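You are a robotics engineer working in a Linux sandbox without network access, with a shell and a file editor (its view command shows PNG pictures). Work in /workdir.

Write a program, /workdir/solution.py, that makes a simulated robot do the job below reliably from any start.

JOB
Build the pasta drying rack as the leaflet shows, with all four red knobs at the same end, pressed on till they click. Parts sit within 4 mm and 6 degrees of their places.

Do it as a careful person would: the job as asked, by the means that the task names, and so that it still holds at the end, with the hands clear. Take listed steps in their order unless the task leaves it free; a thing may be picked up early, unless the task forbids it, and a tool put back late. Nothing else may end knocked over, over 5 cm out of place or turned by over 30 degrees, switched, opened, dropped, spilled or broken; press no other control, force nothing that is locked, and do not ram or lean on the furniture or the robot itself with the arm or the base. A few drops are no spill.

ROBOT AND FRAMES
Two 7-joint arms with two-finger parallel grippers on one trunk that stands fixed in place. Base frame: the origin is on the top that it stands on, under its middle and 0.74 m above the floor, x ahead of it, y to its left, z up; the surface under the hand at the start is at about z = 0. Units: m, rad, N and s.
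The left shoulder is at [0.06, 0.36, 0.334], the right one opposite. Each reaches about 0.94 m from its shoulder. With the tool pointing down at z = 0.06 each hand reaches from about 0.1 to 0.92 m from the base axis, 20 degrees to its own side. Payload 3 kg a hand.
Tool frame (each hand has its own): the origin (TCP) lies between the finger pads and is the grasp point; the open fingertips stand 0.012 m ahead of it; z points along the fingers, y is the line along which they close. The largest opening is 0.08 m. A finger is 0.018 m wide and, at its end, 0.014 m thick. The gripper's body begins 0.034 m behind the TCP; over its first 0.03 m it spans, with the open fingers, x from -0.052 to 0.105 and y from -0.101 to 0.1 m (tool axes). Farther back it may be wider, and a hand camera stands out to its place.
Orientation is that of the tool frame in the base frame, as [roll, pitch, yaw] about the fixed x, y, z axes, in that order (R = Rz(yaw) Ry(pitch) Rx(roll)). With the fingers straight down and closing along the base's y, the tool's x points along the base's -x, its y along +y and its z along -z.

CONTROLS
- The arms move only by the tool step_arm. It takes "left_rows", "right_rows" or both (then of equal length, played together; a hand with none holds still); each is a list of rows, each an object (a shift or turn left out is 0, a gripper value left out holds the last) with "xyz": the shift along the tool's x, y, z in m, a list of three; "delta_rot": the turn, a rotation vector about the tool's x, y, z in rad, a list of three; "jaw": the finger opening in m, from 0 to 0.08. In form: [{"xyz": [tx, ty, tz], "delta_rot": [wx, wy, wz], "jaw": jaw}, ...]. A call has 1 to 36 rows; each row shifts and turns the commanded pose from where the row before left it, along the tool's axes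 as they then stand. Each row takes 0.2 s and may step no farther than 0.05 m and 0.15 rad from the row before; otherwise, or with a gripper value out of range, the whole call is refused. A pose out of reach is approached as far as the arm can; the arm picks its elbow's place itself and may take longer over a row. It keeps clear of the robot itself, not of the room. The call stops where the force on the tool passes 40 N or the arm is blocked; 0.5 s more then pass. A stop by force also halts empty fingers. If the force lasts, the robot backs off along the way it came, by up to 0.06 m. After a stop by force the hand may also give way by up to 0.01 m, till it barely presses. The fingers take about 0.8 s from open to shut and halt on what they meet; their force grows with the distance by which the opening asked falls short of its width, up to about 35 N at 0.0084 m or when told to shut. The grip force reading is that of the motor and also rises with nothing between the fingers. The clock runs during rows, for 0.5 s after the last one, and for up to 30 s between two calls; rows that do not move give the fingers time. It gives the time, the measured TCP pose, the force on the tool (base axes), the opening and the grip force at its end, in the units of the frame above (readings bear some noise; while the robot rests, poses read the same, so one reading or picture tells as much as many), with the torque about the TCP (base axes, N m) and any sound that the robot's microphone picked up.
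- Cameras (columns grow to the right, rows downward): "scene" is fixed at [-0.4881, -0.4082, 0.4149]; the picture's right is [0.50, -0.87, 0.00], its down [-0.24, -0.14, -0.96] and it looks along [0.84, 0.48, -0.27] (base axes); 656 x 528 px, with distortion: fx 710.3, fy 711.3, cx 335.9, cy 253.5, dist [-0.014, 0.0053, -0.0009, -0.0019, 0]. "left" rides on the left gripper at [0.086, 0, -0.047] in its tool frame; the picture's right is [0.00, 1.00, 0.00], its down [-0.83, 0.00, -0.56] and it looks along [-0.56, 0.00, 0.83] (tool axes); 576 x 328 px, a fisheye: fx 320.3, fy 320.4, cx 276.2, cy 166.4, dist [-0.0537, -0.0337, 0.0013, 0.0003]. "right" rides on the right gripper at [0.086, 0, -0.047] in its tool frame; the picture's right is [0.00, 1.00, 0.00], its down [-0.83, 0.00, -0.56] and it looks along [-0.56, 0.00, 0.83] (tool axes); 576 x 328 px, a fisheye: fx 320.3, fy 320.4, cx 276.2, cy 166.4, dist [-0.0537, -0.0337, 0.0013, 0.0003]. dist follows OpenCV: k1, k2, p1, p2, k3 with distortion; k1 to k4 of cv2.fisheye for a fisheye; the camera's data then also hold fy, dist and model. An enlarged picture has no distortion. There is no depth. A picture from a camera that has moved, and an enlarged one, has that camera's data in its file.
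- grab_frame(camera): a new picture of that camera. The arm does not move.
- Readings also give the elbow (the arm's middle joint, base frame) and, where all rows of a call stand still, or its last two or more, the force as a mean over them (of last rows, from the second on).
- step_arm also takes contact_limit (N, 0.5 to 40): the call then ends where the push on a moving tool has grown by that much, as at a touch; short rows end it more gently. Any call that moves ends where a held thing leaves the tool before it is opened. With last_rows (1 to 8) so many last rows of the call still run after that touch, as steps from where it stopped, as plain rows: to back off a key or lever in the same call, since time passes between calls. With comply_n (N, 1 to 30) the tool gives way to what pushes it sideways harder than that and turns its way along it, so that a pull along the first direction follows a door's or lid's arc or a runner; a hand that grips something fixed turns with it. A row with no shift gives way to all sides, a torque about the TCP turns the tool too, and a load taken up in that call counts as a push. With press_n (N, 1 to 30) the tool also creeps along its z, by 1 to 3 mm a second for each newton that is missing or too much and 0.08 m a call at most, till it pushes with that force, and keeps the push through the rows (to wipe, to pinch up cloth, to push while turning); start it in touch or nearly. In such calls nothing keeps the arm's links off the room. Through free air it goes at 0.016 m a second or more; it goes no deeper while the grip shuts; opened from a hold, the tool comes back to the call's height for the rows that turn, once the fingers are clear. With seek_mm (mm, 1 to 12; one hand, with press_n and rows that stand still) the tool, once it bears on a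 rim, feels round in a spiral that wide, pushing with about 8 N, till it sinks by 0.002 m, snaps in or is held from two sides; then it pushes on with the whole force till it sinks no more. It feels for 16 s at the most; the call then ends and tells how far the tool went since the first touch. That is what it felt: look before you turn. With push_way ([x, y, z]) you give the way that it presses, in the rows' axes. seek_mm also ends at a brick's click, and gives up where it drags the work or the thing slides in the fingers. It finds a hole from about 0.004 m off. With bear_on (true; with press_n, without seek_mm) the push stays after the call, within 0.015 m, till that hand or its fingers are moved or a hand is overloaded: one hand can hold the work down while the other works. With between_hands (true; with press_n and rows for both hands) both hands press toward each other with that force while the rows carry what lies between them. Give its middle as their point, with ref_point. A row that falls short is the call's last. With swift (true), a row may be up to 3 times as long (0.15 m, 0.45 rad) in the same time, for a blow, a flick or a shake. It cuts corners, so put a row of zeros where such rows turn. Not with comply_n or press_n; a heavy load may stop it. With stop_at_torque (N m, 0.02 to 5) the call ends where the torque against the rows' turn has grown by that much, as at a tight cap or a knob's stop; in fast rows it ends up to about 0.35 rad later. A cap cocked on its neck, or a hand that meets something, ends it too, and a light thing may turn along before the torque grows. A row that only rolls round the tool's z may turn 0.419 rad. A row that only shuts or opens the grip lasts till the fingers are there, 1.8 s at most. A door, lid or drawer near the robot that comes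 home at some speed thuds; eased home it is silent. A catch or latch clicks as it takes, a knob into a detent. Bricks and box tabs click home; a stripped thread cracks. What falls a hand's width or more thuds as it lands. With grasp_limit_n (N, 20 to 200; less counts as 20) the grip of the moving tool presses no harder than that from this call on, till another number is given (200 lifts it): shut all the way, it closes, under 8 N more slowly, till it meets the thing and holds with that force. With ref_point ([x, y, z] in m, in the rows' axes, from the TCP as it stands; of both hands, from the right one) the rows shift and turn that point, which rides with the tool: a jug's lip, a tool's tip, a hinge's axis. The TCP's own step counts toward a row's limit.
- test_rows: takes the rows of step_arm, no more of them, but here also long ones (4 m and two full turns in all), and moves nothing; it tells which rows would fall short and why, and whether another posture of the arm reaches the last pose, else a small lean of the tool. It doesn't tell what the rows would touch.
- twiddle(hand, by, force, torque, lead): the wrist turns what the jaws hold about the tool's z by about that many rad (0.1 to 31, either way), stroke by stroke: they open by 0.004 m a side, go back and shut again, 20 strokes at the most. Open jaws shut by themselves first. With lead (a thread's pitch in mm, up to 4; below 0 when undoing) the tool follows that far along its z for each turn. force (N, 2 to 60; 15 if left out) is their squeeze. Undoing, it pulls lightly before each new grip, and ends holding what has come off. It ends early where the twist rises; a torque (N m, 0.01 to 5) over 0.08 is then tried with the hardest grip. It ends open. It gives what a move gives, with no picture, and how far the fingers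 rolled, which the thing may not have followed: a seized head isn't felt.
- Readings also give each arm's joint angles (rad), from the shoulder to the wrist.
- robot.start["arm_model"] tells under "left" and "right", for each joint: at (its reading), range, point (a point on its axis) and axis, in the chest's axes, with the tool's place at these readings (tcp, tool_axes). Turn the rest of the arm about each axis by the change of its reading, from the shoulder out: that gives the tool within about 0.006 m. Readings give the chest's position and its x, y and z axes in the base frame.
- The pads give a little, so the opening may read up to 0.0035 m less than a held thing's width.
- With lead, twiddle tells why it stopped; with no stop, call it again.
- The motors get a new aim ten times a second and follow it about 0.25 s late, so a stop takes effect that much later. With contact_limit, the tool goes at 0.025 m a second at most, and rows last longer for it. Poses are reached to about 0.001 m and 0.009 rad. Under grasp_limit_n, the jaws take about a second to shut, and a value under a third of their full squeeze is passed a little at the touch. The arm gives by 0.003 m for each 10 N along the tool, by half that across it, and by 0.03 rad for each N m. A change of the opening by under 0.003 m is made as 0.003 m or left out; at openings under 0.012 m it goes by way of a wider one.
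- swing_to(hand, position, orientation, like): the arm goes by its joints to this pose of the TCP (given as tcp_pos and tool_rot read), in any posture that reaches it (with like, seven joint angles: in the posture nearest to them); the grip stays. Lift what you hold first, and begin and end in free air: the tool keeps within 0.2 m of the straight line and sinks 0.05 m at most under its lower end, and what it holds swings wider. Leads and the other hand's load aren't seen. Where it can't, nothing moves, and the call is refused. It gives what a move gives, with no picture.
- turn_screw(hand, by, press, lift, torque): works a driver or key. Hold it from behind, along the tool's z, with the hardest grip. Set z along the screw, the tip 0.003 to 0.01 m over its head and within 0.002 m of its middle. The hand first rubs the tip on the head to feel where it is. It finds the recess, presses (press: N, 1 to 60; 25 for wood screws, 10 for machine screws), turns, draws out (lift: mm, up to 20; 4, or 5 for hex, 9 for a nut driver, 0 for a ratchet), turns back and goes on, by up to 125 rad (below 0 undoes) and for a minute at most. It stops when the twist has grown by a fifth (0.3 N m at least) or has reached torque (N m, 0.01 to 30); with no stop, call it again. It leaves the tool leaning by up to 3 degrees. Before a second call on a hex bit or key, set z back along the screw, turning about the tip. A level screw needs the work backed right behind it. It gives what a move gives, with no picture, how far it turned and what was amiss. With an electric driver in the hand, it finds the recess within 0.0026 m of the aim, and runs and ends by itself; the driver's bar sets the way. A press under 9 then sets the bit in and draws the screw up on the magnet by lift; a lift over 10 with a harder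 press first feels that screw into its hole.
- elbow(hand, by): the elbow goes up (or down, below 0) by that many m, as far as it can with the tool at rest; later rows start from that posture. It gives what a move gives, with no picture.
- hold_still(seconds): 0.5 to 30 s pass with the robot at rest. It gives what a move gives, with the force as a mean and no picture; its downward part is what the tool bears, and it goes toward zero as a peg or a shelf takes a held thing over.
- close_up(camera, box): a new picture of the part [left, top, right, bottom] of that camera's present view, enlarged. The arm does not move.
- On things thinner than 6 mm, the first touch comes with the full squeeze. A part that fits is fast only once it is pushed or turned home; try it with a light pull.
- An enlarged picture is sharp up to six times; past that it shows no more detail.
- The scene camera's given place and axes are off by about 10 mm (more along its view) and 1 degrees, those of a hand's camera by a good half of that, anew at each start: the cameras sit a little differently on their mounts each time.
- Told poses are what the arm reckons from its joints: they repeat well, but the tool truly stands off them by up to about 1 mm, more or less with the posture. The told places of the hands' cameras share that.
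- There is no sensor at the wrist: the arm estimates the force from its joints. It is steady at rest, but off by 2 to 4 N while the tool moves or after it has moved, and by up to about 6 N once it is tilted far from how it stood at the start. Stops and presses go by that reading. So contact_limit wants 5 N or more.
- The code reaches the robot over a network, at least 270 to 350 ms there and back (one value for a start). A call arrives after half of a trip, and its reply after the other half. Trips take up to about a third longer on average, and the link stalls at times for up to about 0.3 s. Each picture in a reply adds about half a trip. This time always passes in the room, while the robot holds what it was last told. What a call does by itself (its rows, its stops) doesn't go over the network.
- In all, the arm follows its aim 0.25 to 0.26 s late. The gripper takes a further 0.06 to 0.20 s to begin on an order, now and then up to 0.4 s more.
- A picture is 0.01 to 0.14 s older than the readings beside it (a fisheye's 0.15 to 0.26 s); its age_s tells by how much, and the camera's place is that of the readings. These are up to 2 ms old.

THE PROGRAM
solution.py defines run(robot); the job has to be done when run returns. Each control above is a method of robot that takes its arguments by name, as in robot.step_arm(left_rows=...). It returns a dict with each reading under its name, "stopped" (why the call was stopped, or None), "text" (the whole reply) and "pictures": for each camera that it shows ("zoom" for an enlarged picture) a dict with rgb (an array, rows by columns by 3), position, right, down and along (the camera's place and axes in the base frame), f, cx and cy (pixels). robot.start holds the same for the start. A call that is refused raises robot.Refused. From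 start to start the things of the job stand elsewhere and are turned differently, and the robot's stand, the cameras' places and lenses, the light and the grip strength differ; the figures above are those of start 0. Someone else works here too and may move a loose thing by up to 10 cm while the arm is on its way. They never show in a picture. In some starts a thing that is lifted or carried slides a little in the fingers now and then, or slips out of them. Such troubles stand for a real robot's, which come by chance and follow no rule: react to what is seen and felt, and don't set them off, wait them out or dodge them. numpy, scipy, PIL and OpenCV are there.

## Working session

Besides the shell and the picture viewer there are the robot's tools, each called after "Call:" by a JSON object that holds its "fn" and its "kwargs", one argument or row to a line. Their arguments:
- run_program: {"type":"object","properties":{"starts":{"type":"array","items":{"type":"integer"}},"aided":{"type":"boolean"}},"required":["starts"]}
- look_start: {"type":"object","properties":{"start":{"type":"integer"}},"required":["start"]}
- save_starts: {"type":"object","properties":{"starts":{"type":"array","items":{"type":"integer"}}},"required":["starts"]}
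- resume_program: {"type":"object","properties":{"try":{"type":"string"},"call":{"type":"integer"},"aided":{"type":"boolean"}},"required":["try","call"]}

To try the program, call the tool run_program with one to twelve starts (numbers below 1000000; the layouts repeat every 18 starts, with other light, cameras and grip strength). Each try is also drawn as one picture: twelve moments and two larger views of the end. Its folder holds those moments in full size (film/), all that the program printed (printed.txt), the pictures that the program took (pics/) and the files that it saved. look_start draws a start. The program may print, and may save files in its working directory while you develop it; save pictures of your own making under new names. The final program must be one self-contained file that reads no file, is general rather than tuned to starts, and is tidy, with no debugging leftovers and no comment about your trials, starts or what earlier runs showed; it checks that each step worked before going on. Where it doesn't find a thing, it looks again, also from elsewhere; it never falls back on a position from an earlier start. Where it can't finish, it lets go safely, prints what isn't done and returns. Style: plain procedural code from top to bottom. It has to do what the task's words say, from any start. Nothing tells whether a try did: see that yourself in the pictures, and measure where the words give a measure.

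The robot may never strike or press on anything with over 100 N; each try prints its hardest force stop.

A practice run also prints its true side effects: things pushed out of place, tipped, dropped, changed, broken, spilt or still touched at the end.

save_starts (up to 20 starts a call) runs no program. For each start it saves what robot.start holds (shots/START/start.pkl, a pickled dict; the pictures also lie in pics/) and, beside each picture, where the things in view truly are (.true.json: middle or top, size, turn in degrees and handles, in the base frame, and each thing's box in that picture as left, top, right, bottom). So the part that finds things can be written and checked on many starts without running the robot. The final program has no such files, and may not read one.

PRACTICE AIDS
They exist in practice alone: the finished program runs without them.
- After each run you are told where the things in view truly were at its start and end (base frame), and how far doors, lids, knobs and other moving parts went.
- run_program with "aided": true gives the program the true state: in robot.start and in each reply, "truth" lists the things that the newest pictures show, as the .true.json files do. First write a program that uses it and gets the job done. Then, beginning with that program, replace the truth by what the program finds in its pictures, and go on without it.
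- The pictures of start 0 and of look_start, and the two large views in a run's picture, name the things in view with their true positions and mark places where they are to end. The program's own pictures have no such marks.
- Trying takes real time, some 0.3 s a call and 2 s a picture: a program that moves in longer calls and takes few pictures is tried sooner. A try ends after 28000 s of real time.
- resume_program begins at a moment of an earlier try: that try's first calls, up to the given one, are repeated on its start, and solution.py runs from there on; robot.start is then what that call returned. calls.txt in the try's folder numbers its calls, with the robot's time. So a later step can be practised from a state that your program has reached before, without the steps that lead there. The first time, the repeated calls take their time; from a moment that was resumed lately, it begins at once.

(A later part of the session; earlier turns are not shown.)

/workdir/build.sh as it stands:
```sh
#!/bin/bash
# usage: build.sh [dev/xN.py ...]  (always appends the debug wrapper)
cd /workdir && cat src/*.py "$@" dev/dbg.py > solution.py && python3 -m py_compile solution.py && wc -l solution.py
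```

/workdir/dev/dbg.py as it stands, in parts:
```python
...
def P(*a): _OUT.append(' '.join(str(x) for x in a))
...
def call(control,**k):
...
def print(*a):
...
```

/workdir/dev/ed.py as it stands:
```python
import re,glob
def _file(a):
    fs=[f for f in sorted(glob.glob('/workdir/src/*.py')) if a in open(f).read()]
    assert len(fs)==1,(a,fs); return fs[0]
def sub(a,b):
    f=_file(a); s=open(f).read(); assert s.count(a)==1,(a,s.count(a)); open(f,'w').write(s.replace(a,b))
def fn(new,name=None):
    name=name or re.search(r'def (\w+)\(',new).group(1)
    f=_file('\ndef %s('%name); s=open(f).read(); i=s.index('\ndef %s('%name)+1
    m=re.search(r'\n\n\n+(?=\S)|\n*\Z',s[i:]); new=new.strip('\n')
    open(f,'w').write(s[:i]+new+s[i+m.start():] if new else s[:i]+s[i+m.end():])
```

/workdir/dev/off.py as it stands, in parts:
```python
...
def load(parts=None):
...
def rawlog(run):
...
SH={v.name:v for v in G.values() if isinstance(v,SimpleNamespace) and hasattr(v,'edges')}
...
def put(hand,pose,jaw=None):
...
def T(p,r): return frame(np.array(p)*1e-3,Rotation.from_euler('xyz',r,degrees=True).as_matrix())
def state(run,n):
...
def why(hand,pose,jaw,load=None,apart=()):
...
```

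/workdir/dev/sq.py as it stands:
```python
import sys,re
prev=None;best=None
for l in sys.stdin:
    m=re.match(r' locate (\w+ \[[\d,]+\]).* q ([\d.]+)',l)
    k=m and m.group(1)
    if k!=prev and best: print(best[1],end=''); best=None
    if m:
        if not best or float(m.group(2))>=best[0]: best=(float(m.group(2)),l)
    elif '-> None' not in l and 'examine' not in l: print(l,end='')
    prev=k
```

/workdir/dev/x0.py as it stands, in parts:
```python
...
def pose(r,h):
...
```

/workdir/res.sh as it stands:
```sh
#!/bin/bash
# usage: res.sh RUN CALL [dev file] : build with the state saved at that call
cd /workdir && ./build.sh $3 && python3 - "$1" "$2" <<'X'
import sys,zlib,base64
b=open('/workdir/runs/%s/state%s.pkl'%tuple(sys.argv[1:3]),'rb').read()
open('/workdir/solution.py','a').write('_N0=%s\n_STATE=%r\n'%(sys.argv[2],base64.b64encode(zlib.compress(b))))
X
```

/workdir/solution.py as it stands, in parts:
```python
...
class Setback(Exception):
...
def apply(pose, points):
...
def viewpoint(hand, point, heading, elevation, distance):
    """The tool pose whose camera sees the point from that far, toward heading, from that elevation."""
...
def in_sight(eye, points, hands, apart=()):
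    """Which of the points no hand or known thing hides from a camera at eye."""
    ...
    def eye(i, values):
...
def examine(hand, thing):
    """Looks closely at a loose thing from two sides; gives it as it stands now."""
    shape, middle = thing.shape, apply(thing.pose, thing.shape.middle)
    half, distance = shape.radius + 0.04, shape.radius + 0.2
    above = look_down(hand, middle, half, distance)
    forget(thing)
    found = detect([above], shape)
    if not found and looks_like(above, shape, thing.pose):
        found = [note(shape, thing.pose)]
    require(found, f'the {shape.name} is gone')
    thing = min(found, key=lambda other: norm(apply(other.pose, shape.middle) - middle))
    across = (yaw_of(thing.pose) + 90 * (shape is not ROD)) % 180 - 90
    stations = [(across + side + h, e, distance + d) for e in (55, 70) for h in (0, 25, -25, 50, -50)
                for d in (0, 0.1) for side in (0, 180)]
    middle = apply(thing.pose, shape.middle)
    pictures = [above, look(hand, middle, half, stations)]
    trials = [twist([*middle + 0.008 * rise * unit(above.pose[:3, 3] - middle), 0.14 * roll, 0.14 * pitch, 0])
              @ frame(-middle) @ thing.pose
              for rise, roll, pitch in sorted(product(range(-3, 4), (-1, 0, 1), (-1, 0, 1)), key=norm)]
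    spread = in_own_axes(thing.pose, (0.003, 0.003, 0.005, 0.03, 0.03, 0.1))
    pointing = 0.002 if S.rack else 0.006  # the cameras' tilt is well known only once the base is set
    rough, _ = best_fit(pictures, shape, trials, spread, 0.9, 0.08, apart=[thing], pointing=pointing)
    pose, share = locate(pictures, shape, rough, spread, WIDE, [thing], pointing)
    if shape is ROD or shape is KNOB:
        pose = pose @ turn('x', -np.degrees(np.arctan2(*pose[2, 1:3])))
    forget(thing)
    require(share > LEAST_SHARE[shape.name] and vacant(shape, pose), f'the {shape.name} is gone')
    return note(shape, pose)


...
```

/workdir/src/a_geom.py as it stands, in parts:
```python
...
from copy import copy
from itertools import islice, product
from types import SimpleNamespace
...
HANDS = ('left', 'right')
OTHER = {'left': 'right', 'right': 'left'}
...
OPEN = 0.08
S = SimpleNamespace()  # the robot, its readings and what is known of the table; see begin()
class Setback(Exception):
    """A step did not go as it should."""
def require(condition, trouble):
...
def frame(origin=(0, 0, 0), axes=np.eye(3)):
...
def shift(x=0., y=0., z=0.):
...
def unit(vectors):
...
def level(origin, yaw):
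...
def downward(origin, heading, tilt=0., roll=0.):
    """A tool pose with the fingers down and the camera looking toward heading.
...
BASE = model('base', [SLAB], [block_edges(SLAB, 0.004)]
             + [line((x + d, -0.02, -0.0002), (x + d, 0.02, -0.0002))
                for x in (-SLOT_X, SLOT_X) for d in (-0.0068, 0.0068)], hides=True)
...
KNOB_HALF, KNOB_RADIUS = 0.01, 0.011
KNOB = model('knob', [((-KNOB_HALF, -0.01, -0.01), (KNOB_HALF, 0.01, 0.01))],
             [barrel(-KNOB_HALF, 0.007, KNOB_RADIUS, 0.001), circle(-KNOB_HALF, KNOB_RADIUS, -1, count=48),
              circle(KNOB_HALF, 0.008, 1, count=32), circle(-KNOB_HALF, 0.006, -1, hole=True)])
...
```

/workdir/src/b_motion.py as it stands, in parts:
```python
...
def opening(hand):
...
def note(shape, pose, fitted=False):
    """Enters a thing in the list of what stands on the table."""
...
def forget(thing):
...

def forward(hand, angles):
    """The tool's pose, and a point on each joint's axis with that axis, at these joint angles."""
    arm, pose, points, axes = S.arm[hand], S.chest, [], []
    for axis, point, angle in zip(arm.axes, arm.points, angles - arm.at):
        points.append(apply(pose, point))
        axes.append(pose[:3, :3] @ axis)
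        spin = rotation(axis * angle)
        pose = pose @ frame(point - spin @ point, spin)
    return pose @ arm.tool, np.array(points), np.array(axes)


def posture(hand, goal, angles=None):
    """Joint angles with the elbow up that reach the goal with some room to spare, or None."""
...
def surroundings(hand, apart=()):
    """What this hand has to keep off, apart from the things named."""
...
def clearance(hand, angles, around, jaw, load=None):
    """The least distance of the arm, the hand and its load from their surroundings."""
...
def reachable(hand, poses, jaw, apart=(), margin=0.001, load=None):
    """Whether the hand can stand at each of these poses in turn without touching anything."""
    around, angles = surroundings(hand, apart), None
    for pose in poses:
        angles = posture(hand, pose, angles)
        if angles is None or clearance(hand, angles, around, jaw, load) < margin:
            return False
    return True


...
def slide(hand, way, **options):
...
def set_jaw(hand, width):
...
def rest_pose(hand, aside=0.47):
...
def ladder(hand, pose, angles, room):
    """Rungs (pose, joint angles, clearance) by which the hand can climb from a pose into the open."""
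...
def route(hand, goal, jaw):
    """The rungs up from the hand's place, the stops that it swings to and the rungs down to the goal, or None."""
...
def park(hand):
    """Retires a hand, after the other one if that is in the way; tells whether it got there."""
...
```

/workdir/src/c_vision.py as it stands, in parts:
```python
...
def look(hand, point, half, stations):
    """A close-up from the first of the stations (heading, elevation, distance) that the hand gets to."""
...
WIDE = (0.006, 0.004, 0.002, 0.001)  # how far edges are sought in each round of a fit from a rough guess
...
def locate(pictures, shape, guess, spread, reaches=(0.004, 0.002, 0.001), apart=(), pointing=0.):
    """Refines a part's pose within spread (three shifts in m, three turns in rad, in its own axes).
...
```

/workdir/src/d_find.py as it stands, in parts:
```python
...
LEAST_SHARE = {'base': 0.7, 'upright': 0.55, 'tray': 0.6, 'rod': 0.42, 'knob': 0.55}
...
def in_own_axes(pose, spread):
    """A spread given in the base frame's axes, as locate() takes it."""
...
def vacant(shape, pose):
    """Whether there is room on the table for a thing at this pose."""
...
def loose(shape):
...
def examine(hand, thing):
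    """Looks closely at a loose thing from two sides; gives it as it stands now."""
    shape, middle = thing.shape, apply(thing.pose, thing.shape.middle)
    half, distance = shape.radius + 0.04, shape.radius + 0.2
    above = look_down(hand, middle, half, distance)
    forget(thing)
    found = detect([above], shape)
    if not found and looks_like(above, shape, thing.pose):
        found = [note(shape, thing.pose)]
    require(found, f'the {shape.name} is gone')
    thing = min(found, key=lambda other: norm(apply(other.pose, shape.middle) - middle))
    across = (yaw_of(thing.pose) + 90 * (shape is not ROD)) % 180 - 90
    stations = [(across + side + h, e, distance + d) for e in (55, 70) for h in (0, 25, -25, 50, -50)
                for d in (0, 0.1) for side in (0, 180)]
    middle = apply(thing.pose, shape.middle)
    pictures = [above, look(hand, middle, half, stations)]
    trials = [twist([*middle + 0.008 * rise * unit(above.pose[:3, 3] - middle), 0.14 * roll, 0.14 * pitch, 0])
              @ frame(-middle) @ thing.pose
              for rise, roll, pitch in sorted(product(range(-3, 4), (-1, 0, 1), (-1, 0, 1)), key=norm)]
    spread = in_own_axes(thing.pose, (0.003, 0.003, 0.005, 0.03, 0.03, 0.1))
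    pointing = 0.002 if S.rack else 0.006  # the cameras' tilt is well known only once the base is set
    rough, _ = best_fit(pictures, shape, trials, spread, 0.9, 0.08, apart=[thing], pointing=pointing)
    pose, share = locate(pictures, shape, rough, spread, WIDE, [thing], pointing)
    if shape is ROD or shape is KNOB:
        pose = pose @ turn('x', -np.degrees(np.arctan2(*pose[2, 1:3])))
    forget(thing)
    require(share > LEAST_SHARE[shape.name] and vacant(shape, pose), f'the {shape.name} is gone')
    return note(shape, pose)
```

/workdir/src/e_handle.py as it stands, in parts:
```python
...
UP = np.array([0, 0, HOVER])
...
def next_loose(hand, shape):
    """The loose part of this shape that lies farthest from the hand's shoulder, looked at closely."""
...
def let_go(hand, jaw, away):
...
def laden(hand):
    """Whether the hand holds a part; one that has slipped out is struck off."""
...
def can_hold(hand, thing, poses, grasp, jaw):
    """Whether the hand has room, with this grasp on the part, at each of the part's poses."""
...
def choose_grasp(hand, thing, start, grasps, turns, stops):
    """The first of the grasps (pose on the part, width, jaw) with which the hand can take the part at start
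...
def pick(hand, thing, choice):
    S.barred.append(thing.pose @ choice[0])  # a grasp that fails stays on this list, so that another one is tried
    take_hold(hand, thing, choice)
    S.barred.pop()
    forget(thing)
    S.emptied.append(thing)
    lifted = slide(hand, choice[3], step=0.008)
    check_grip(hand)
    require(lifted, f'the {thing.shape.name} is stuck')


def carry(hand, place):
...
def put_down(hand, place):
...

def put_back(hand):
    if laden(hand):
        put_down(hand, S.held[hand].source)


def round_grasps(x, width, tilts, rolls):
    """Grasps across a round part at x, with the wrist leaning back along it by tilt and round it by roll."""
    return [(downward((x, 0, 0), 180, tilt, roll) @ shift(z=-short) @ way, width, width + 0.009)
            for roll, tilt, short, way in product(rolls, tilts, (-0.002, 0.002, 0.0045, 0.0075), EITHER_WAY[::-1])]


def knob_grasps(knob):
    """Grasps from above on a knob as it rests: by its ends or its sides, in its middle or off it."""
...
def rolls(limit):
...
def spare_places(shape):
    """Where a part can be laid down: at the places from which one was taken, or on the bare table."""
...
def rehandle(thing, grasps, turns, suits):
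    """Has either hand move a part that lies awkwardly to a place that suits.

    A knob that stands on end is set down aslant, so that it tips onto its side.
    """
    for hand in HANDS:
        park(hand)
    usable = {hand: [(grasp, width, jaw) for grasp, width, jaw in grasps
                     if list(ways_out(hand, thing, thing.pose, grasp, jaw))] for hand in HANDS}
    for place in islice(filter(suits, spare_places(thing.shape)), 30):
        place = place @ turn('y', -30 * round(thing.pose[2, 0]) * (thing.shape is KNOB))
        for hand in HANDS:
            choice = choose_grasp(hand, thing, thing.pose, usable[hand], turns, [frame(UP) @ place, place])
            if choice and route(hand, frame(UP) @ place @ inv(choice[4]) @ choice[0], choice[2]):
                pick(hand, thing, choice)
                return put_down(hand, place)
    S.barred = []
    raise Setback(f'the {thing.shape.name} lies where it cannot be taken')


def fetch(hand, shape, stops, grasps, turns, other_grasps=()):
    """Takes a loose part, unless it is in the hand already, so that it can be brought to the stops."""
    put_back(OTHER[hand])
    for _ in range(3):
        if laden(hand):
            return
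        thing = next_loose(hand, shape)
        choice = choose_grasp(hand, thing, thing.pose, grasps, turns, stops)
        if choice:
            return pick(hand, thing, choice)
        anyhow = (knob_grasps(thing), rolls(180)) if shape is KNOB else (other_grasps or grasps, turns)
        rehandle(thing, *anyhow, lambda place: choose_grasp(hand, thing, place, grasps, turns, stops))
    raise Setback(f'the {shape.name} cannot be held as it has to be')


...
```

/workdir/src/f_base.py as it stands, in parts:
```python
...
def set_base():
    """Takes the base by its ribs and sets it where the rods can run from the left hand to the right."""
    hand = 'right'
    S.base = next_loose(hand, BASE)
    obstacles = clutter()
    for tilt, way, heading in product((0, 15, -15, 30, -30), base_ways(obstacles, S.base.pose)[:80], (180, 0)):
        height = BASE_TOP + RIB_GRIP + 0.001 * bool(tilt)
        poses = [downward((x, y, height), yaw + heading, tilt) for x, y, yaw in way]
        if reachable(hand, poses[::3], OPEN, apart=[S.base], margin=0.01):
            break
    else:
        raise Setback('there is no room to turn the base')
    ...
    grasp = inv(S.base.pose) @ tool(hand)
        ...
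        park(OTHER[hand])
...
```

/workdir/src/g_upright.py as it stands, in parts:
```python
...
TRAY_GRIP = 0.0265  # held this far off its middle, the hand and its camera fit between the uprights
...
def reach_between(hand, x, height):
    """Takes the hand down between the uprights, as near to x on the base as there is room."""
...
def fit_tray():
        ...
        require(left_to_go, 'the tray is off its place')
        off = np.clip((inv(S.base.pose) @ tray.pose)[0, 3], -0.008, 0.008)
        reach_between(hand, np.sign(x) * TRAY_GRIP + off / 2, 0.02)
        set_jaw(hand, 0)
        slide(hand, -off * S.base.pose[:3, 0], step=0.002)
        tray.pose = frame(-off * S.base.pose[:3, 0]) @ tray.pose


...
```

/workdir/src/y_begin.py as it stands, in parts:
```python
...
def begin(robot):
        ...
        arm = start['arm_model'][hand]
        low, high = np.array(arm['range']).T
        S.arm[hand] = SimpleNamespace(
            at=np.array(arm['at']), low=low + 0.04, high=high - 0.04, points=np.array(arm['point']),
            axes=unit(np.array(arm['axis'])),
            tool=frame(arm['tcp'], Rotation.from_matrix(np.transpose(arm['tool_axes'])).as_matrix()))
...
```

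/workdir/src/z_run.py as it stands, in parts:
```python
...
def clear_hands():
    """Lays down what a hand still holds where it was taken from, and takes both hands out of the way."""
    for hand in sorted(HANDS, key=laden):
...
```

```bash
cd /workdir && cat > tmp/a.py <<'X'
import sys; sys.path.insert(0,'dev')
from off import *
state('040_start160',32)
L=rawlog('040_start160')
b=loose(BASE)[0]; b.pose=T([229.1,-100.3,32.5],[0.1,0.1,176.5]); S.base=b
put('left',L[25]['hands'][0][1]); put('right',L[25]['tool'])
for z in (45,70,95,130,165,200,300):
    for yaw in (-3.5,176.5):
        g=T([229.1,-100.3,z],[180,0,yaw]); q=posture('right',g)
        print(z,yaw,q,why('right',g,OPEN), q is not None and bool(route('right',g,OPEN)))
print(S.arm['right'].low,S.arm['right'].high)
state('040_start164',432)
for h in HANDS: put(h,rest_pose(h))
gr=downward((0.002, 0, 0.008), 180)
for k in loose(KNOB):
    print(k.pose[:3,3],[why('right',frame(w)@k.pose@gr,0.0265,apart=[k]) for w in (0*UP,UP)])
X
python3 tmp/a.py
```

```text
45 -3.5 [ 0.994  0.154 -0.     2.963 -0.     0.024 -2.087] {'to_things': (1.6, [10, 853], (39, 930))} True
45 176.5 [ 0.993  0.154 -0.     2.963 -0.     0.025  1.055] {'to_things': (1.6, [10, 879], (39, 930))} True
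70 -3.5 [ 0.994  0.03  -0.     2.986 -0.     0.126 -2.087] {} True
70 176.5 [ 0.993  0.03  -0.     2.986 -0.     0.126  1.055] {} True
95 -3.5 None no posture False
95 176.5 None no posture False
130 -3.5 None no posture False
130 176.5 None no posture False
165 -3.5 None no posture False
165 176.5 None no posture False
200 -3.5 [ 0.994 -0.527 -0.     2.973 -0.     0.696 -2.087] {} True
200 176.5 [ 0.994 -0.527 -0.     2.973 -0.     0.696  1.055] {} True
300 -3.5 [ 0.994 -0.745 -0.     2.826 -0.     1.061 -2.087] {} True
300 176.5 [ 0.994 -0.745 -0.     2.826 -0.     1.061  1.055] {} True
[-2.822 -1.688 -2.822  0.145 -2.822 -0.536 -3.608] [2.822 1.688 2.822 2.997 2.822 3.084 2.037]
[ 0.305 -0.215  0.012] [{'to_things': (17.0, [10, 887], (38, 930)), 'to_bounds': (8.7, [849, 5], (930, 6))}, 'no posture']
[ 0.244 -0.211  0.012] ['no posture', 'no posture']
[ 0.24  -0.271  0.012] ['no posture', 'no posture']
[ 0.3   -0.277  0.012] ['no posture', 'no posture']
```

```bash
cd /workdir && python3 - <<'X'
import sys; sys.path.insert(0,'dev')
from ed import *
sub('''        if reachable(hand, poses[::3], OPEN, apart=[S.base], margin=0.01):
''','''        above = frame(UP) @ poses[0]
        if reachable(hand, [above] + poses[::3], OPEN, apart=[S.base], margin=0.01) and route(hand, above, OPEN):
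''')
sub('''    """Has either hand move a part that lies awkwardly to a place that suits.
''','''    """Has either hand move a part that lies awkwardly to a place that suits, best even if it rolls a little.
''')
sub('''    for place in islice(filter(suits, spare_places(thing.shape)), 30):
''','''    places = (place for rolled in ((0, 0.02, -0.02), (0,)) for place in spare_places(thing.shape)
              if all(suits(place @ shift(y=y)) for y in rolled))
    for place in islice(places, 40):
''')
sub('''    for _ in range(3):
        if laden(hand):''','''    for _ in range(4):
        if laden(hand):''')
sub('''    pictures = [above, look(hand, middle, half, stations)]
    trials = [twist''','''    pictures = [above, look(hand, middle, half, stations)]
    forget(thing)
    trials = [twist''')
sub('''    spread = in_own_axes(thing.pose, (0.003, 0.003, 0.005, 0.03, 0.03, 0.1))
''','''    trials[1:] = [trial for trial in trials[1:] if vacant(shape, trial)]
    spread = in_own_axes(thing.pose, (0.003, 0.003, 0.005, 0.03, 0.03, 0.1))
''')
sub('''spread, 0.9, 0.08, apart=[thing], pointing=pointing)
    pose, share = locate(pictures, shape, rough, spread, WIDE, [thing], pointing)''','''spread, 0.9, 0.08, pointing=pointing)
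    pose, share = locate(pictures, shape, rough, spread, WIDE, pointing=pointing)''')
sub('''    forget(thing)
    require(share > LEAST_SHARE[shape.name] and vacant''','''    require(share > LEAST_SHARE[shape.name] and vacant''')
sub('''        off = np.clip((inv(S.base.pose) @ tray.pose)[0, 3], -0.008, 0.008)
        reach_between(hand, np.sign(x) * TRAY_GRIP + off / 2, 0.02)
        set_jaw(hand, 0)
        slide(hand, -off * S.base.pose[:3, 0], step=0.002)
        tray.pose = frame(-off * S.base.pose[:3, 0]) @ tray.pose
''','''        off = np.clip((inv(S.base.pose) @ tray.pose)[:3, 3], (-0.008, -0.002, 0), (0.008, 0.002, 0.003))
        reach_between(hand, np.sign(x) * TRAY_GRIP + off[0] / 2, 0.02)
        set_jaw(hand, 0)
        slide(hand, -S.base.pose[:3, :3] @ off, step=0.002)
        tray.pose = tray.pose @ frame(-off)
''')
X
python3 dev/show.py 3 480 040_start165 39 40 59 60 62 63; python3 - <<'X'
import pickle
L=pickle.load(open('/workdir/runs/040_start165/log.pkl','rb'))
for i in (38,39,41,43,59,62,64): print(i,[(t['name'][:12],t['centre'],t['yaw'],t.get('tilt')) for t in L[i]['truth'] if 'tray' in t['name'] or 'base' in t['name']])
X
```

```text
38 [('pasta rack b', [0.372, 0.035, 0.019], -90.0, 0), ('flour tray', [0.403, -0.28, 0.018], 160.0, 0)]
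39 [('pasta rack b', [0.372, 0.035, 0.019], -90.0, 0), ('flour tray', [0.373, 0.032, 0.043], 90.0, 6)]
41 [('pasta rack b', [0.372, 0.035, 0.019], -90.0, 0), ('flour tray', [0.373, 0.035, 0.043], 90.0, 6)]
43 [('pasta rack b', [0.372, 0.035, 0.019], -90.0, 0), ('flour tray', [0.373, 0.035, 0.043], 89.0, 6)]
59 [('pasta rack b', [0.372, 0.035, 0.019], -90.0, 0), ('flour tray', [0.373, 0.035, 0.043], 89.0, 6)]
62 [('pasta rack b', [0.372, 0.035, 0.019], -90.0, 0), ('flour tray', [0.373, 0.037, 0.04], 90.0, 0)]
64 [('pasta rack b', [0.372, 0.035, 0.019], -90.0, 0), ('flour tray', [0.374, 0.034, 0.04], 90.0, 0)]
```

View /workdir/tmp/m.png

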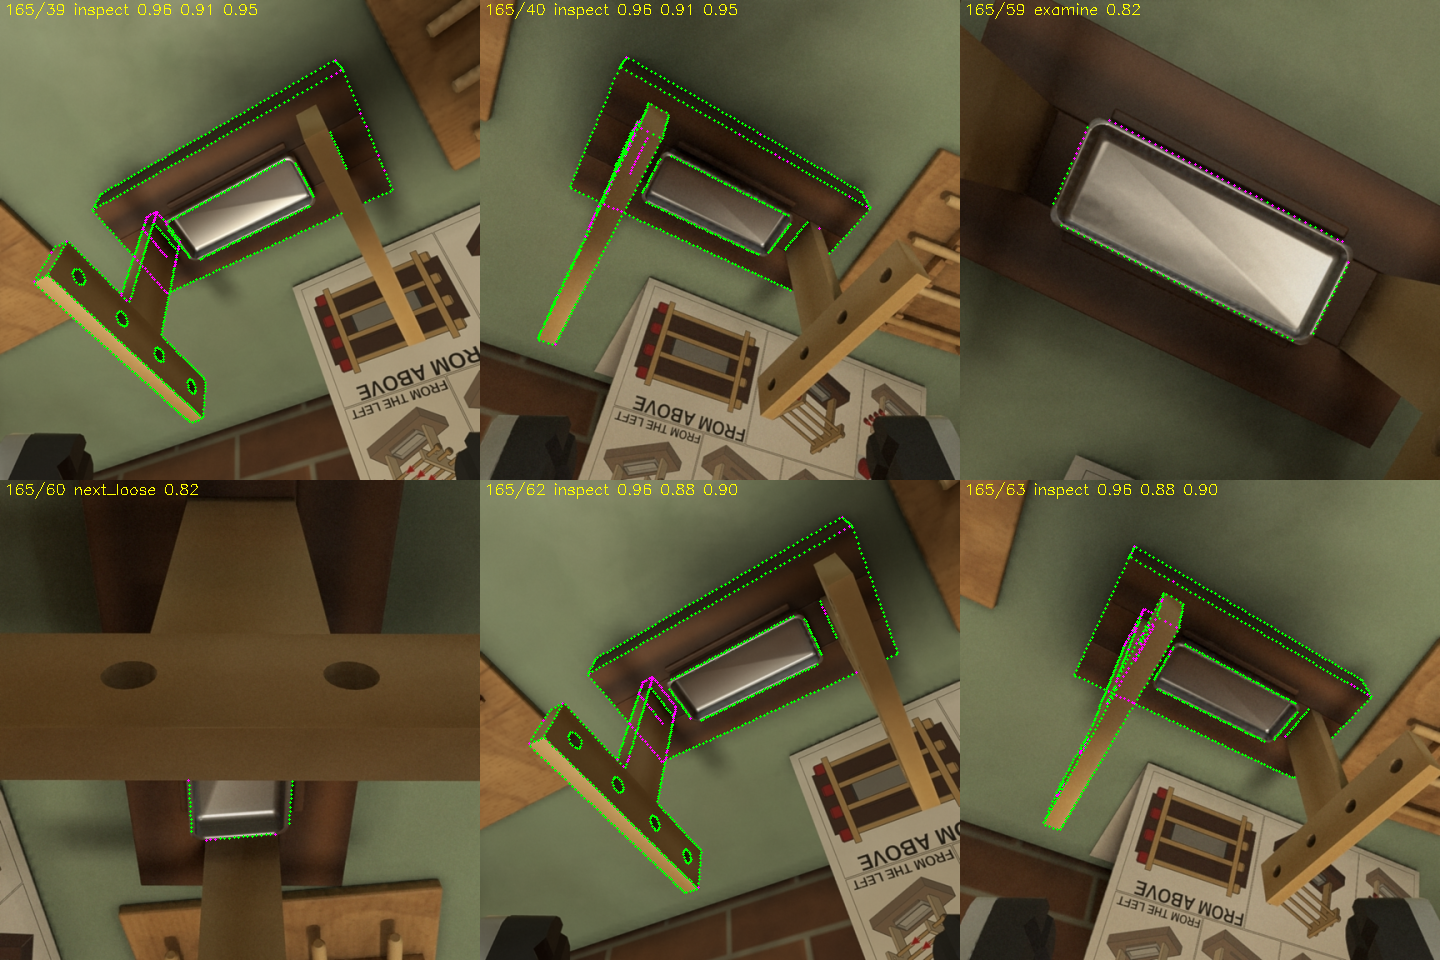

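```bash
cd /workdir && python3 - <<'X'
import sys; sys.path.insert(0,'dev')
from ed import *
sub('''    middle = apply(thing.pose, shape.middle)
    pictures = [above, look(hand, middle, half, stations)]
''','''    middle, core = apply(thing.pose, shape.middle), apply(thing.pose, shape.core)
    stations.sort(key=lambda at: in_sight(viewpoint(hand, middle, *at) @ S.eye[hand], core, [], [thing]).mean() < 0.7)
    pictures = [above, look(hand, middle, half, stations)]
''')
X
./res.sh 040_start165 112; echo "_LAST=5" >> solution.py
```

```text
1810 solution.py
```

Call:
{"fn": "resume_program", "kwargs": {
  "try": "040_start165",
  "call": 112,
  "aided": true
}}

```text
start 165: the program ran to its end; ended at 360 s after 39 calls; force stops 0; side effects: none; picture: runs/041_start165/film.png
truly, at the start (base frame, m): pasta rack base middle [0.229, -0.007, 0.019], turned -105.0 degrees; flour tray middle [0.403, -0.28, 0.018], turned 160.0 degrees; rack upright middle [0.304, -0.363, 0.094], turned -89.0 degrees; rack upright middle [0.305, -0.428, 0.094], turned -89.0 degrees; drying rod middle [0.257, 0.328, 0.027], turned -173.0 degrees; drying rod middle [0.307, 0.334, 0.027], turned -173.0 degrees; drying rod middle [0.357, 0.341, 0.027], turned -173.0 degrees; drying rod middle [0.406, 0.347, 0.027], turned 7.0 degrees; rod knob middle [0.216, -0.22, 0.021], turned 1.0 degrees; rod knob middle [0.217, -0.28, 0.021], turned 1.0 degrees; rod knob middle [0.276, -0.218, 0.021], turned 1.0 degrees; rod knob middle [0.277, -0.278, 0.021], turned 1.0 degrees; pasta rack leaflet middle [0.606, 0.233, 0.133], turned -89.0 degrees; upright board middle [0.303, -0.318, 0.015], turned -89.0 degrees; gingham napkin middle [0.326, -0.618, 0.021], its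 own corners [[0.291, -0.567, 0.0], [0.237, -0.638, 0.0], [0.437, -0.716, 0.0], [0.397, -0.549, 0.0]], 32% lying open
truly, at the end (base frame, m): pasta rack base middle [0.372, 0.035, 0.019], turned -90.0 degrees; flour tray middle [0.371, 0.033, 0.04], turned 90.0 degrees; rack upright middle [0.371, -0.055, 0.094], turned 90.0 degrees; rack upright middle [0.372, 0.125, 0.094], turned 90.0 degrees; drying rod middle [0.257, 0.328, 0.027], turned -173.0 degrees; drying rod middle [0.307, 0.334, 0.027], turned -173.0 degrees; drying rod middle [0.357, 0.341, 0.027], turned -173.0 degrees; drying rod middle [0.406, 0.347, 0.027], turned 7.0 degrees; rod knob middle [0.216, -0.22, 0.021], turned 1.0 degrees; rod knob middle [0.217, -0.28, 0.021], turned 1.0 degrees; rod knob middle [0.276, -0.218, 0.021], turned 1.0 degrees; rod knob middle [0.277, -0.278, 0.021], turned 1.0 degrees; rod board middle [0.332, 0.338, 0.014], turned -83.0 degrees; pasta rack leaflet middle [0.606, 0.233, 0.133], turned -89.0 degrees; upright board middle [0.303, -0.318, 0.015], turned -89.0 degrees
```

```bash
cd /workdir && ./t 041_start165 'fit_tray' 20 200; ./res.sh 040_start164 432
```

```text
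== 041_start165
#112 259.9s > fit_tray []
 best tray [0,1] T[402.1,-279.3,7.8][-0.1,0.8,160.3] d [-0.1 0. 1.8 -1.7 14.6 -0.6] q 0.95
 locate tray [0,1] T[402.2,-279.3,7.9][-0.1,0.9,160.3] d [-0. -0. 0.1 -0.8 1.5 0. ] q 0.93
#118 276.8s > pick [right,trayT[402.2,-279.3,7.9][-0.1,0.9,160.3],[T[26.5,0.0,18.0][180.0,0.0,180.0],0.05,0.068,[0.0,0
 locate tray [2] T[399.5,-278.6,8.3][-0.1,0.9,160.7] d [2.8 0.3 0.4 0. -0.4 5.8] q 0.81
 best tray [2] T[399.3,-278.7,8.4][-0.1,0.9,160.5] d [0.1 0.1 0.1 0.1 -0.1 -2.3] q 0.81
 inspect 4 b[371.6,34.1,31.9]0.96 u[-90.2,-0.6]0.93 u[89.3,-0.3]0.94
 locate tray [3,4] T[374.8,30.6,33.2][1.1,0.1,-90.6] d [0.1 0.3 -0.2 8.7 -0.2 -1.1] q 0.94
 inspect 6 b[371.7,34.3,31.9]0.94 u[-90.1,-0.7]0.91 u[89.4,-0.2]0.93
 locate tray [5,6] T[371.1,32.7,32.4][0.6,0.3,-90.2] d [0. -0. 0.1 3. 2.3 0.9] q 0.86
Traceback (most recent call last):
 File "solution.py",line 1805,in run
 try: _run(robot)
 ~~~~^^^^^^^
 File "solution.py",line 1702,in run
 attempt(*steps[0][1:])
 ~~~~~~~^^^^^^^^^^^^^^^
 File "solution.py",line 1796,in attempt
 if _K[0]>globals().get('_LAST',99): raise SystemError('last')
1810 solution.py
```

Call:
{"fn": "resume_program", "kwargs": {
  "try": "040_start164",
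  "call": 432,
  "aided": true
}}

```text
start 164: the program ran to its end; ended at 2016 s after 396 calls; force stops 0; side effects: none; picture: runs/042_start164/film.png
truly, at the start (base frame, m): pasta rack base middle [0.237, -0.005, 0.019], turned 51.0 degrees; flour tray middle [0.393, -0.261, 0.018], turned -95.0 degrees; rack upright middle [0.315, -0.362, 0.094], turned -95.0 degrees; rack upright middle [0.31, -0.427, 0.094], turned -95.0 degrees; drying rod middle [0.242, 0.364, 0.027], turned 168.0 degrees; drying rod middle [0.291, 0.354, 0.027], turned 168.0 degrees; drying rod middle [0.34, 0.343, 0.027], turned 168.0 degrees; drying rod middle [0.389, 0.332, 0.027], turned -12.0 degrees; rod knob middle [0.242, -0.211, 0.021], turned -5.0 degrees; rod knob middle [0.237, -0.271, 0.021], turned -5.0 degrees; rod knob middle [0.301, -0.216, 0.021], turned -5.0 degrees; rod knob middle [0.297, -0.276, 0.021], turned -5.0 degrees; pasta rack leaflet middle [0.582, 0.263, 0.133], turned -88.0 degrees; upright board middle [0.318, -0.318, 0.015], turned -95.0 degrees; gingham napkin middle [0.326, -0.618, 0.021], its own corners [[0.291, -0.567, 0.0], [0.237, -0.638, 0.0], [0.436, -0.716, 0.0], [0.397, -0.549, 0.0]], 32% lying open
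truly, at the end (base frame, m): pasta rack base middle [0.37, 0.034, 0.019], turned 90.0 degrees; flour tray middle [0.371, 0.034, 0.04], turned -89.0 degrees; rack upright middle [0.37, -0.055, 0.094], turned -90.0 degrees; rack upright middle [0.37, 0.124, 0.094], turned -90.0 degrees; drying rod middle [0.435, 0.037, 0.159], turned -180.0 degrees; drying rod middle [0.392, 0.037, 0.159], turned -180.0 degrees; drying rod middle [0.348, 0.037, 0.159], turned -180.0 degrees; drying rod middle [0.304, 0.037, 0.159], turned -180.0 degrees; rod knob middle [0.393, -0.073, 0.159], turned 0.0 degrees; rod knob middle [0.238, -0.271, 0.021], turned -5.0 degrees; rod knob middle [0.304, -0.072, 0.159], turned -180.0 degrees; rod knob middle [0.349, -0.072, 0.159], turned 0.0 degrees; gingham napkin middle [0.326, -0.618, 0.021], its own corners [[0.291, -0.567, 0.0], [0.237, -0.638, 0.0], [0.436, -0.716, 0.0], [0.397, -0.549, 0.0]], 32% lying open; rod board middle [0.316, 0.348, 0.014], turned -102.0 degrees; upright board middle [0.32, -0.318, 0.015], turned -95.0 degrees; pasta rack leaflet middle [0.582, 0.263, 0.133], turned -88.0 degrees
Setback: the knob could not be carried over.
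Setback: the knob could not be carried over.
Setback: the knob could not be carried over.
Setback: the knob could not be carried over.
Setback: the knob could not be carried over.
Setback: the knob could not be carried over.
Setback: the knob could not be carried over.
Setback: the knob could not be carried over.
Setback: the knob could not be carried over.
Giving up, as 9 tries have failed. Not done: knob 4, truing up.
```

```bash
cd /workdir && grep 'PRINT\|> fit_\|> pick\|put_down\|real' runs/042_start164/trace.txt | cut -c1-110 | python3 dev/sq.py; grep -A12 '> true_up' runs/040_start165/trace.txt | grep -v '^ *locate\|^ *best' | sed 's/r\[[^]]*\]0.[0-9]* //g' | cut -c1-260 | python3 dev/sq.py
```

```text
#432 975.9s > fit_knob [-0.066]
#447 1019.3s > pick [left,knobT[302.4, -215.3, 20.8][0.0, -0.1, -94.7],[T[0.0, 0.0, 7.5][179.9, 0.0, -90.0],0.
#455 1041.7s > put_down [left,T[160.0, 120.0, 11.0][0.0, 0.0, -135.0]]
#470 1076.6s > pick [right,knobT[171.4, 109.5, 11.2][0.0, -0.0, -135.1],[T[2.0, 0.0, 8.0][180.0, 0.0, -0.0],0.
#509 1152.5s > fit_knob [-0.022]
#521 1188.7s > pick [left,knobT[297.8, -275.3, 20.4][0.0, -0.2, -94.5],[T[0.0, -0.0, 7.5][179.8, 0.0, -90.0],0
#529 1211.4s > put_down [left,T[170.8, 109.6, 11.2][-0.0, -0.0, -134.9]]
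#544 1247.6s > pick [right,knobT[156.2, 125.5, 11.4][-0.0, -0.1, -134.8],[T[2.0, 0.0, 8.0][180.0, 0.0, -0.0],0
#585 1327.8s > fit_knob [0.022]
#597 1366.8s > pick [left,knobT[242.4, -210.6, 20.2][0.0, -0.1, -94.7],[T[0.0, -0.0, 7.5][179.9, 0.0, -90.0],0
#605 1390.5s > put_down [left,T[170.8, 109.6, 11.2][-0.0, -0.0, -134.9]]
#633 1457.2s > pick [right,knobT[151.8, 130.0, 11.5][0.0, -0.1, -134.8],[T[2.0, 0.0, 8.0][180.0, 0.0, -0.0],0.
#672 1531.9s > fit_knob [0.066]
#684 1569.2s > pick [left,knobT[237.8, -270.4, 19.6][0.0, 0.0, -94.5],[T[-0.0, 0.0, 7.5][-180.0, -20.0, -90.0]
#692 1592.3s > put_down [left,T[170.8, 109.6, 11.2][-0.0, -0.0, -134.9]]
#692 1592.3s PRINT Setback: the knob could not be carried over. ['fit_knob', 'slip_knob_on', 'fetch', 'rehandl
#705 1630.0s > fit_knob [0.066]
#711 1649.2s > put_down [left,T[237.3, -271.0, 19.9][-10.0, 0.0, -94.6]]
#711 1649.2s PRINT Setback: the knob could not be carried over. ['fit_knob', 'slip_knob_on', 'fetch', 'put_bac
#725 1695.8s > fit_knob [0.066]
#731 1715.2s > put_down [left,T[237.3, -271.0, 19.9][-10.0, 0.0, -94.6]]
#731 1715.2s PRINT Setback: the knob could not be carried over. ['fit_knob', 'slip_knob_on', 'fetch', 'put_bac
#733 1722.8s > put_down [left,T[237.3, -271.0, 19.9][-10.0, 0.0, -94.6]]
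#733 1722.8s PRINT Setback: the knob could not be carried over. ['put_back', 'put_down', 'carry']
#747 1763.1s > fit_knob [0.066]
#753 1782.4s > put_down [left,T[237.3, -271.0, 19.9][-10.0, 0.0, -94.6]]
#753 1782.4s PRINT Setback: the knob could not be carried over. ['fit_knob', 'slip_knob_on', 'fetch', 'put_bac
#767 1828.8s > fit_knob [0.066]
#773 1848.0s > put_down [left,T[237.3, -271.0, 19.9][-10.0, 0.0, -94.6]]
#773 1848.0s PRINT Setback: the knob could not be carried over. ['fit_knob', 'slip_knob_on', 'fetch', 'put_bac
#787 1894.1s > fit_knob [0.066]
#793 1913.2s > put_down [left,T[237.3, -271.0, 19.9][-10.0, 0.0, -94.6]]
#793 1913.2s PRINT Setback: the knob could not be carried over. ['fit_knob', 'slip_knob_on', 'fetch', 'put_bac
#795 1920.8s > put_down [left,T[237.3, -271.0, 19.9][-10.0, 0.0, -94.6]]
#795 1920.8s PRINT Setback: the knob could not be carried over. ['put_back', 'put_down', 'carry']
#809 1960.9s > fit_knob [0.066]
#815 1980.2s > put_down [left,T[237.3, -271.0, 19.9][-10.0, 0.0, -94.6]]
#815 1980.2s PRINT Setback: the knob could not be carried over. ['fit_knob', 'slip_knob_on', 'fetch', 'put_bac
#817 1988.0s PRINT Giving up, as 9 tries have failed. Not done: knob 4, truing up. ['attempt', 'attempt']
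#818 1991.4s > put_down [left,T[237.3, -271.0, 19.9][-10.0, 0.0, -94.6]]
real 1353 cpu 244 pics 77
#992 2336.2s > true_up []
   inspect 195 b[372.2, 34.2, 32.0]0.72 u[-86.9, -0.2, 127.9]0.72 u[89.5, -0.2, 128.7]0.69 k[107.4, -66.9, 127.5]0.87 k[107.3, -22.7, 127.7]0.80 k[107.4, 21.6, 127.8]0.84 k[107.3, 65.8, 128.0]0.75
  #999 2350.4s stands_true  -> False
   inspect 198 b[372.2, 34.2, 32.0]0.69 u[-89.8, -0.3, 128.0]0.65 u[86.9, -0.1, 128.7]0.68 k[105.1, -66.7, 127.6]0.86 k[104.7, -22.5, 127.8]0.81 k[105.0, 21.9, 127.9]0.82 k[105.0, 66.1, 128.0]0.79
  #1013 2385.9s stands_true  -> False
#1013 2385.9s PRINT Setback: the rack does not stand true. ['true_up']
#1015 2393.5s > find_rack []
   inspect 202 b[372.3, 34.2, 31.9]0.87 u[-89.9, -0.3, 128.3]0.79 u[86.8, -0.1, 128.8]0.78 k[105.0, -66.9, 127.7]0.80 k[104.9, -22.3, 127.9]0.80 k[105.2, 22.0, 128.0]0.79 k[105.2, 66.2, 128.2]0.74
#1027 2431.3s > true_up []
   inspect 204 b[372.3, 34.2, 32.0]0.84 u[-89.9, -0.2, 128.1]0.78 u[86.7, -0.1, 128.8]0.79 k[104.9, -66.9, 127.8]0.81 k[104.7, -22.4, 127.9]0.76 k[105.1, 21.9, 127.9]0.80 k[105.0, 66.1, 128.1]0.76
  #1033 2450.5s stands_true  -> False
   inspect 207 b[372.3, 34.2, 32.2]0.84 u[-90.3, -0.3, 128.3]0.78 u[89.0, -0.1, 128.7]0.86 k[107.2, -66.9, 127.8]0.87 k[106.9, -22.4, 127.7]0.73 k[107.0, 21.9, 127.8]0.71 k[107.2, 66.2, 128.0]0.70
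  #1047 2486.3s stands_true  -> True
#1047 2486.3s PRINT The rack is built. 
real 3904 cpu 565 pics 208
```

```bash
cd /workdir && ./t 042_start164 '#684' 22 260 inspect; cat > tmp/a.py <<'X'
import sys; sys.path.insert(0,'dev')
from off import *
state('042_start164',672)
L=rawlog('042_start164')
d=[d for d in L if d['call']>692][0]
g=d['hands'][0][1]; print(g[:3,3]); k=loose(KNOB)[0]; forget(k)
put('right',rest_pose('right')); q=put('left',g,0.02); print(q, S.arm['left'].low,S.arm['left'].high)
around=surroundings('left')
for r in ladder('left',g,q,lambda a: clearance('left',a,around,0.02)): print(r[0][:3,3],r[1],r[2])
X
python3 tmp/a.py; sed -n 14,24p runs/042_start164/calls.txt | head -0; grep -n '^69[0-3] \|^68[7-9] ' runs/042_start164/calls.txt
```

```text
== 042_start164
#684 1569.2s > pick [left,knobT[237.8,-270.4,19.6][0.0,0.0,-94.5],[T[-0.0,0.0,7.5][-180.0,-20.0,-90.0],0.021,0.029,[49.
 locate knob [40] T[237.3,-271.0,19.8][0.0,0.0,-94.6] d [0.6 -0.4 0.1 0. -0. -0.7] q 0.95
 best knob [40] T[237.3,-271.0,19.9][0.0,0.0,-94.6] d [0. -0. 0.1 0. -0. -0.6] q 0.95
#692 1592.3s > put_down [left,T[170.8,109.6,11.2][-0.0,-0.0,-134.9]]
 #692 1592.3s travel [left,T[169.6,110.9,68.5][-179.8,-10.0,134.9]] -> False
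#692 1592.3s PRINT Setback: the knob could not be carried over. ['fit_knob','slip_knob_on','fetch','rehandle','put_down','carry']
#694 1594.5s > find_rack []
#705 1630.0s > fit_knob [0.066]
#711 1649.2s > put_down [left,T[237.3,-271.0,19.9][-10.0,0.0,-94.6]]
 #711 1649.2s travel [left,T[236.9,-270.9,77.3][-179.8,-20.0,175.2]] -> False
#711 1649.2s PRINT Setback: the knob could not be carried over. ['fit_knob','slip_knob_on','fetch','put_back','put_down','carry']
#713 1657.2s > find_rack []
#725 1695.8s > fit_knob [0.066]
#731 1715.2s > put_down [left,T[237.3,-271.0,19.9][-10.0,0.0,-94.6]]
 #731 1715.2s travel [left,T[236.9,-270.9,77.3][-179.8,-20.0,175.2]] -> False
#731 1715.2s PRINT Setback: the knob could not be carried over. ['fit_knob','slip_knob_on','fetch','put_back','put_down','carry']
#733 1722.8s > put_down [left,T[237.3,-271.0,19.9][-10.0,0.0,-94.6]]
 #733 1722.8s travel [left,T[236.9,-270.9,77.3][-179.8,-20.0,175.2]] -> False
#733 1722.8s PRINT Setback: the knob could not be carried over. ['put_back','put_down','carry']
#735 1725.2s > find_rack []
#747 1763.1s > fit_knob [0.066]
[0.283 0.065 0.335]
[ 0.929 -0.577  0.001  2.629 -0.018  1.056  0.415] [-2.822 -1.688 -2.822  0.145 -2.822 -0.536 -3.608] [2.822 1.688 2.822 2.997 2.822 3.084 2.037]
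[0.283 0.065 0.335] [ 0.929 -0.577  0.001  2.629 -0.018  1.056  0.415] 0.09245033965220945
[0.283 0.065 0.37 ] [ 0.93  -0.604  0.001  2.558 -0.017  1.155  0.414] 0.08555673285776172
[0.283 0.065 0.405] [ 0.931 -0.619  0.     2.478 -0.017  1.249  0.412] 0.08186346264982602
[0.283 0.065 0.44 ] [ 0.931 -0.623  0.     2.392 -0.016  1.34   0.411] 0.0809524924063641
[0.283 0.065 0.475] [ 0.931 -0.616  0.     2.298 -0.016  1.427  0.41 ] 0.08252158972004603
[0.283 0.065 0.51 ] [ 0.932 -0.601  0.     2.197 -0.016  1.512  0.409] 0.08637731397369497
687:687 1582.5 s swing_to
688:688 1584.6 s step_arm
689:689 1584.9 s close_up
690:690 1588.6 s step_arm
691:691 1590.0 s step_arm
692:692 1592.3 s step_arm
693:693 1593.5 s step_arm
```

```bash
cd /workdir && cat > tmp/a.py <<'X'
import sys; sys.path.insert(0,'dev')
from off import *
state('042_start164',672)
L=rawlog('042_start164')
k=loose(KNOB)[0]; forget(k)
S.things=[]
for n,p,f in L[40]['things']:
    if n!='knob' or f: note(SH[n],p,f)
put('right',rest_pose('right'))
kp=T([237.3,-271,19.9],[0,0,-94.6]); gr=T([0,0,7.5],[-180,-20,-90]); g=frame((.0498,-.004,.0214))@kp@gr
S.held['left']=SimpleNamespace(shape=KNOB,pose=inv(gr),width=.021)
goal=T([169.6,110.9,68.5],[-179.8,-10.0,134.9])
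q=put('left',g,0.02); around=surroundings('left')
room=lambda a: clearance('left',a,around,0.02,S.held['left'])
for x in (g,goal):
  for r in ladder('left',x,posture('left',x),room): print(r[0][:3,3],r[1],round(r[2]*1e3),why('left',r[1],.02))
  print()
print(bool(route('left',goal,.02)), bool(route('left',rest_pose('left'),.02)))
put('left',rest_pose('left'),.02); print(bool(route('left',goal,.02)))
print(why('left',frame(UP)@kp@gr,.02))
X
python3 tmp/a.py
```

```text
[ 0.287 -0.275  0.049] [1.143 0.86  0.022 1.501 0.351 0.98  0.853] 31 {}
[ 0.287 -0.275  0.084] [1.154 0.794 0.006 1.519 0.354 1.027 0.863] 35 {}
[ 0.287 -0.275  0.119] [1.156 0.734 0.001 1.527 0.348 1.078 0.879] 36 {}
[ 0.287 -0.275  0.154] [ 1.155  0.681 -0.001  1.524  0.339  1.132  0.898] 36 {}
[ 0.287 -0.275  0.189] [ 1.152  0.633 -0.001  1.51   0.33   1.191  0.918] 34 {}
[ 0.287 -0.275  0.224] [ 1.149  0.592 -0.001  1.485  0.321  1.254  0.938] 33 {}
[ 0.312 -0.275  0.249] [ 1.116  0.607 -0.003  1.395  0.309  1.335  0.93 ] 26 {}
[ 0.312 -0.25   0.273] [ 1.1    0.508 -0.003  1.491  0.304  1.343  0.917] 28 {}
[ 0.312 -0.25   0.308] [ 1.095  0.485 -0.001  1.438  0.299  1.416  0.938] 16 {'to_other': (15.6, [29, 929], (35, 930))}
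[ 0.312 -0.226  0.333] [ 1.079  0.394 -0.002  1.512  0.295  1.437  0.927] 32 {}
[ 0.312 -0.226  0.368] [ 1.074  0.384 -0.001  1.44   0.291  1.516  0.948] 28 {}
[ 0.312 -0.201  0.393] [ 1.056  0.303 -0.002  1.495  0.287  1.547  0.937] 25 {}
[ 0.287 -0.201  0.418] [1.084 0.26  0.003 1.496 0.292 1.578 0.981] 15 {'to_other': (15.2, [29, 718], (35, 930))}
[ 0.287 -0.176  0.442] [ 1.068  0.187 -0.002  1.533  0.29   1.618  0.971] 29 {}
Traceback (most recent call last):
  File "/workdir/tmp/a.py", line 16, in <module>
    for r in ladder('left',x,posture('left',x),room): print(r[0][:3,3],r[1],round(r[2]*1e3),why('left',r[1],.02))
             ~~~~~~^^^^^^^^^^^^^^^^^^^^^^^^^^^^^^^^^
  File "solution", line 412, in ladder
  File "/workdir/tmp/a.py", line 14, in <lambda>
    room=lambda a: clearance('left',a,around,0.02,S.held['left'])
                   ~~~~~~~~~^^^^^^^^^^^^^^^^^^^^^^^^^^^^^^^^^^^^^
  File "solution", line 330, in clearance
  File "solution", line 273, in forward
TypeError: unsupported operand type(s) for -: 'NoneType' and 'float'
```

```bash
cd /workdir && python3 - <<'X'
import sys; sys.path.insert(0,'dev')
from ed import *
fn('''def put_back(hand):
    """Lays down what the hand holds: where it was taken from, or at a spare place if it cannot get there."""
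    if laden(hand):
        park(OTHER[hand])
        held, grasp = S.held[hand], inv(S.held[hand].pose)
        spare = (place for place in spare_places(held.shape) if can_hold(hand, held, [place], grasp, held.jaw))
        for place in chain([held.source], spare):
            if route(hand, frame(UP) @ place @ grasp, opening(hand)):
                return put_down(hand, place)
        raise Setback(f'there is no place for the {held.shape.name}')
''')
sub('from itertools import islice, product','from itertools import chain, islice, product')
sub('''        if angles is None or clearance(hand, angles, around, jaw, load) < margin:
            return False
''','''        folded = angles is None or angles[3] > S.arm[hand].high[3] - ELBOW_SLACK
        if folded or clearance(hand, angles, around, jaw, load) < margin:
            return False
''')
sub('''def forward(hand, angles):''','''ELBOW_SLACK = 0.012  # plans leave this much of the elbow's range (rad) for later corrections


def forward(hand, angles):''')
sub('''        low, high = np.array(arm['range']).T
''','''        low, high = np.array(arm['range']).T + [[0.04], [-0.04]]
        high[3] += ELBOW_SLACK
''')
sub('low=low + 0.04, high=high - 0.04, points=np.array(arm[\'point\']),\n            axes=unit(np.array(arm[\'axis\'])),','low=low, high=high, points=np.array(arm[\'point\']), axes=unit(np.array(arm[\'axis\'])),')
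sub('''    """Lays down what a hand still holds where it was taken from, and takes both hands out of the way."""''','''    """Lays down what a hand still holds, and takes both hands out of the way."""''')
X
awk 'length>120' src/*.py
cat > dev/roll.py <<'X'

def fit_knob(y):
    hand='left'
    place=level((0.2,0.04,0),-90)@shift(z=KNOB_RADIUS)
    thing=next_loose(hand,KNOB)
    for n in range(20):
        choice=choose_grasp(hand,thing,thing.pose,knob_grasps(thing),rolls(180),[frame(UP)@place,place])
        pick(hand,thing,choice)
        carry(hand, frame(UP) @ place)
        v=n%4
        slide(hand, -0.9 * UP, step=0.003, contact_limit=8)
        slide(hand, -(0.09 if v in (0,) else 0.125) * UP, step=0.0008, contact_limit=8)
        if v==2:
            call('step_arm',left_rows=[{'jaw':0.0225},{},{},{},{},{}])
        if v==3:
            call('step_arm',left_rows=[{'jaw':0.024},{'jaw':0}])
        thing=note(KNOB, place)
        let_go(hand, S.held[hand].jaw, UP)
        thing=examine(hand,thing)
        P('ROLL',v,(inv(place)@thing.pose)[:3,3]*1e3)
    raise SystemError('end')
X
./res.sh 040_start164 432 dev/roll.py
```

```text
1842 solution.py
```

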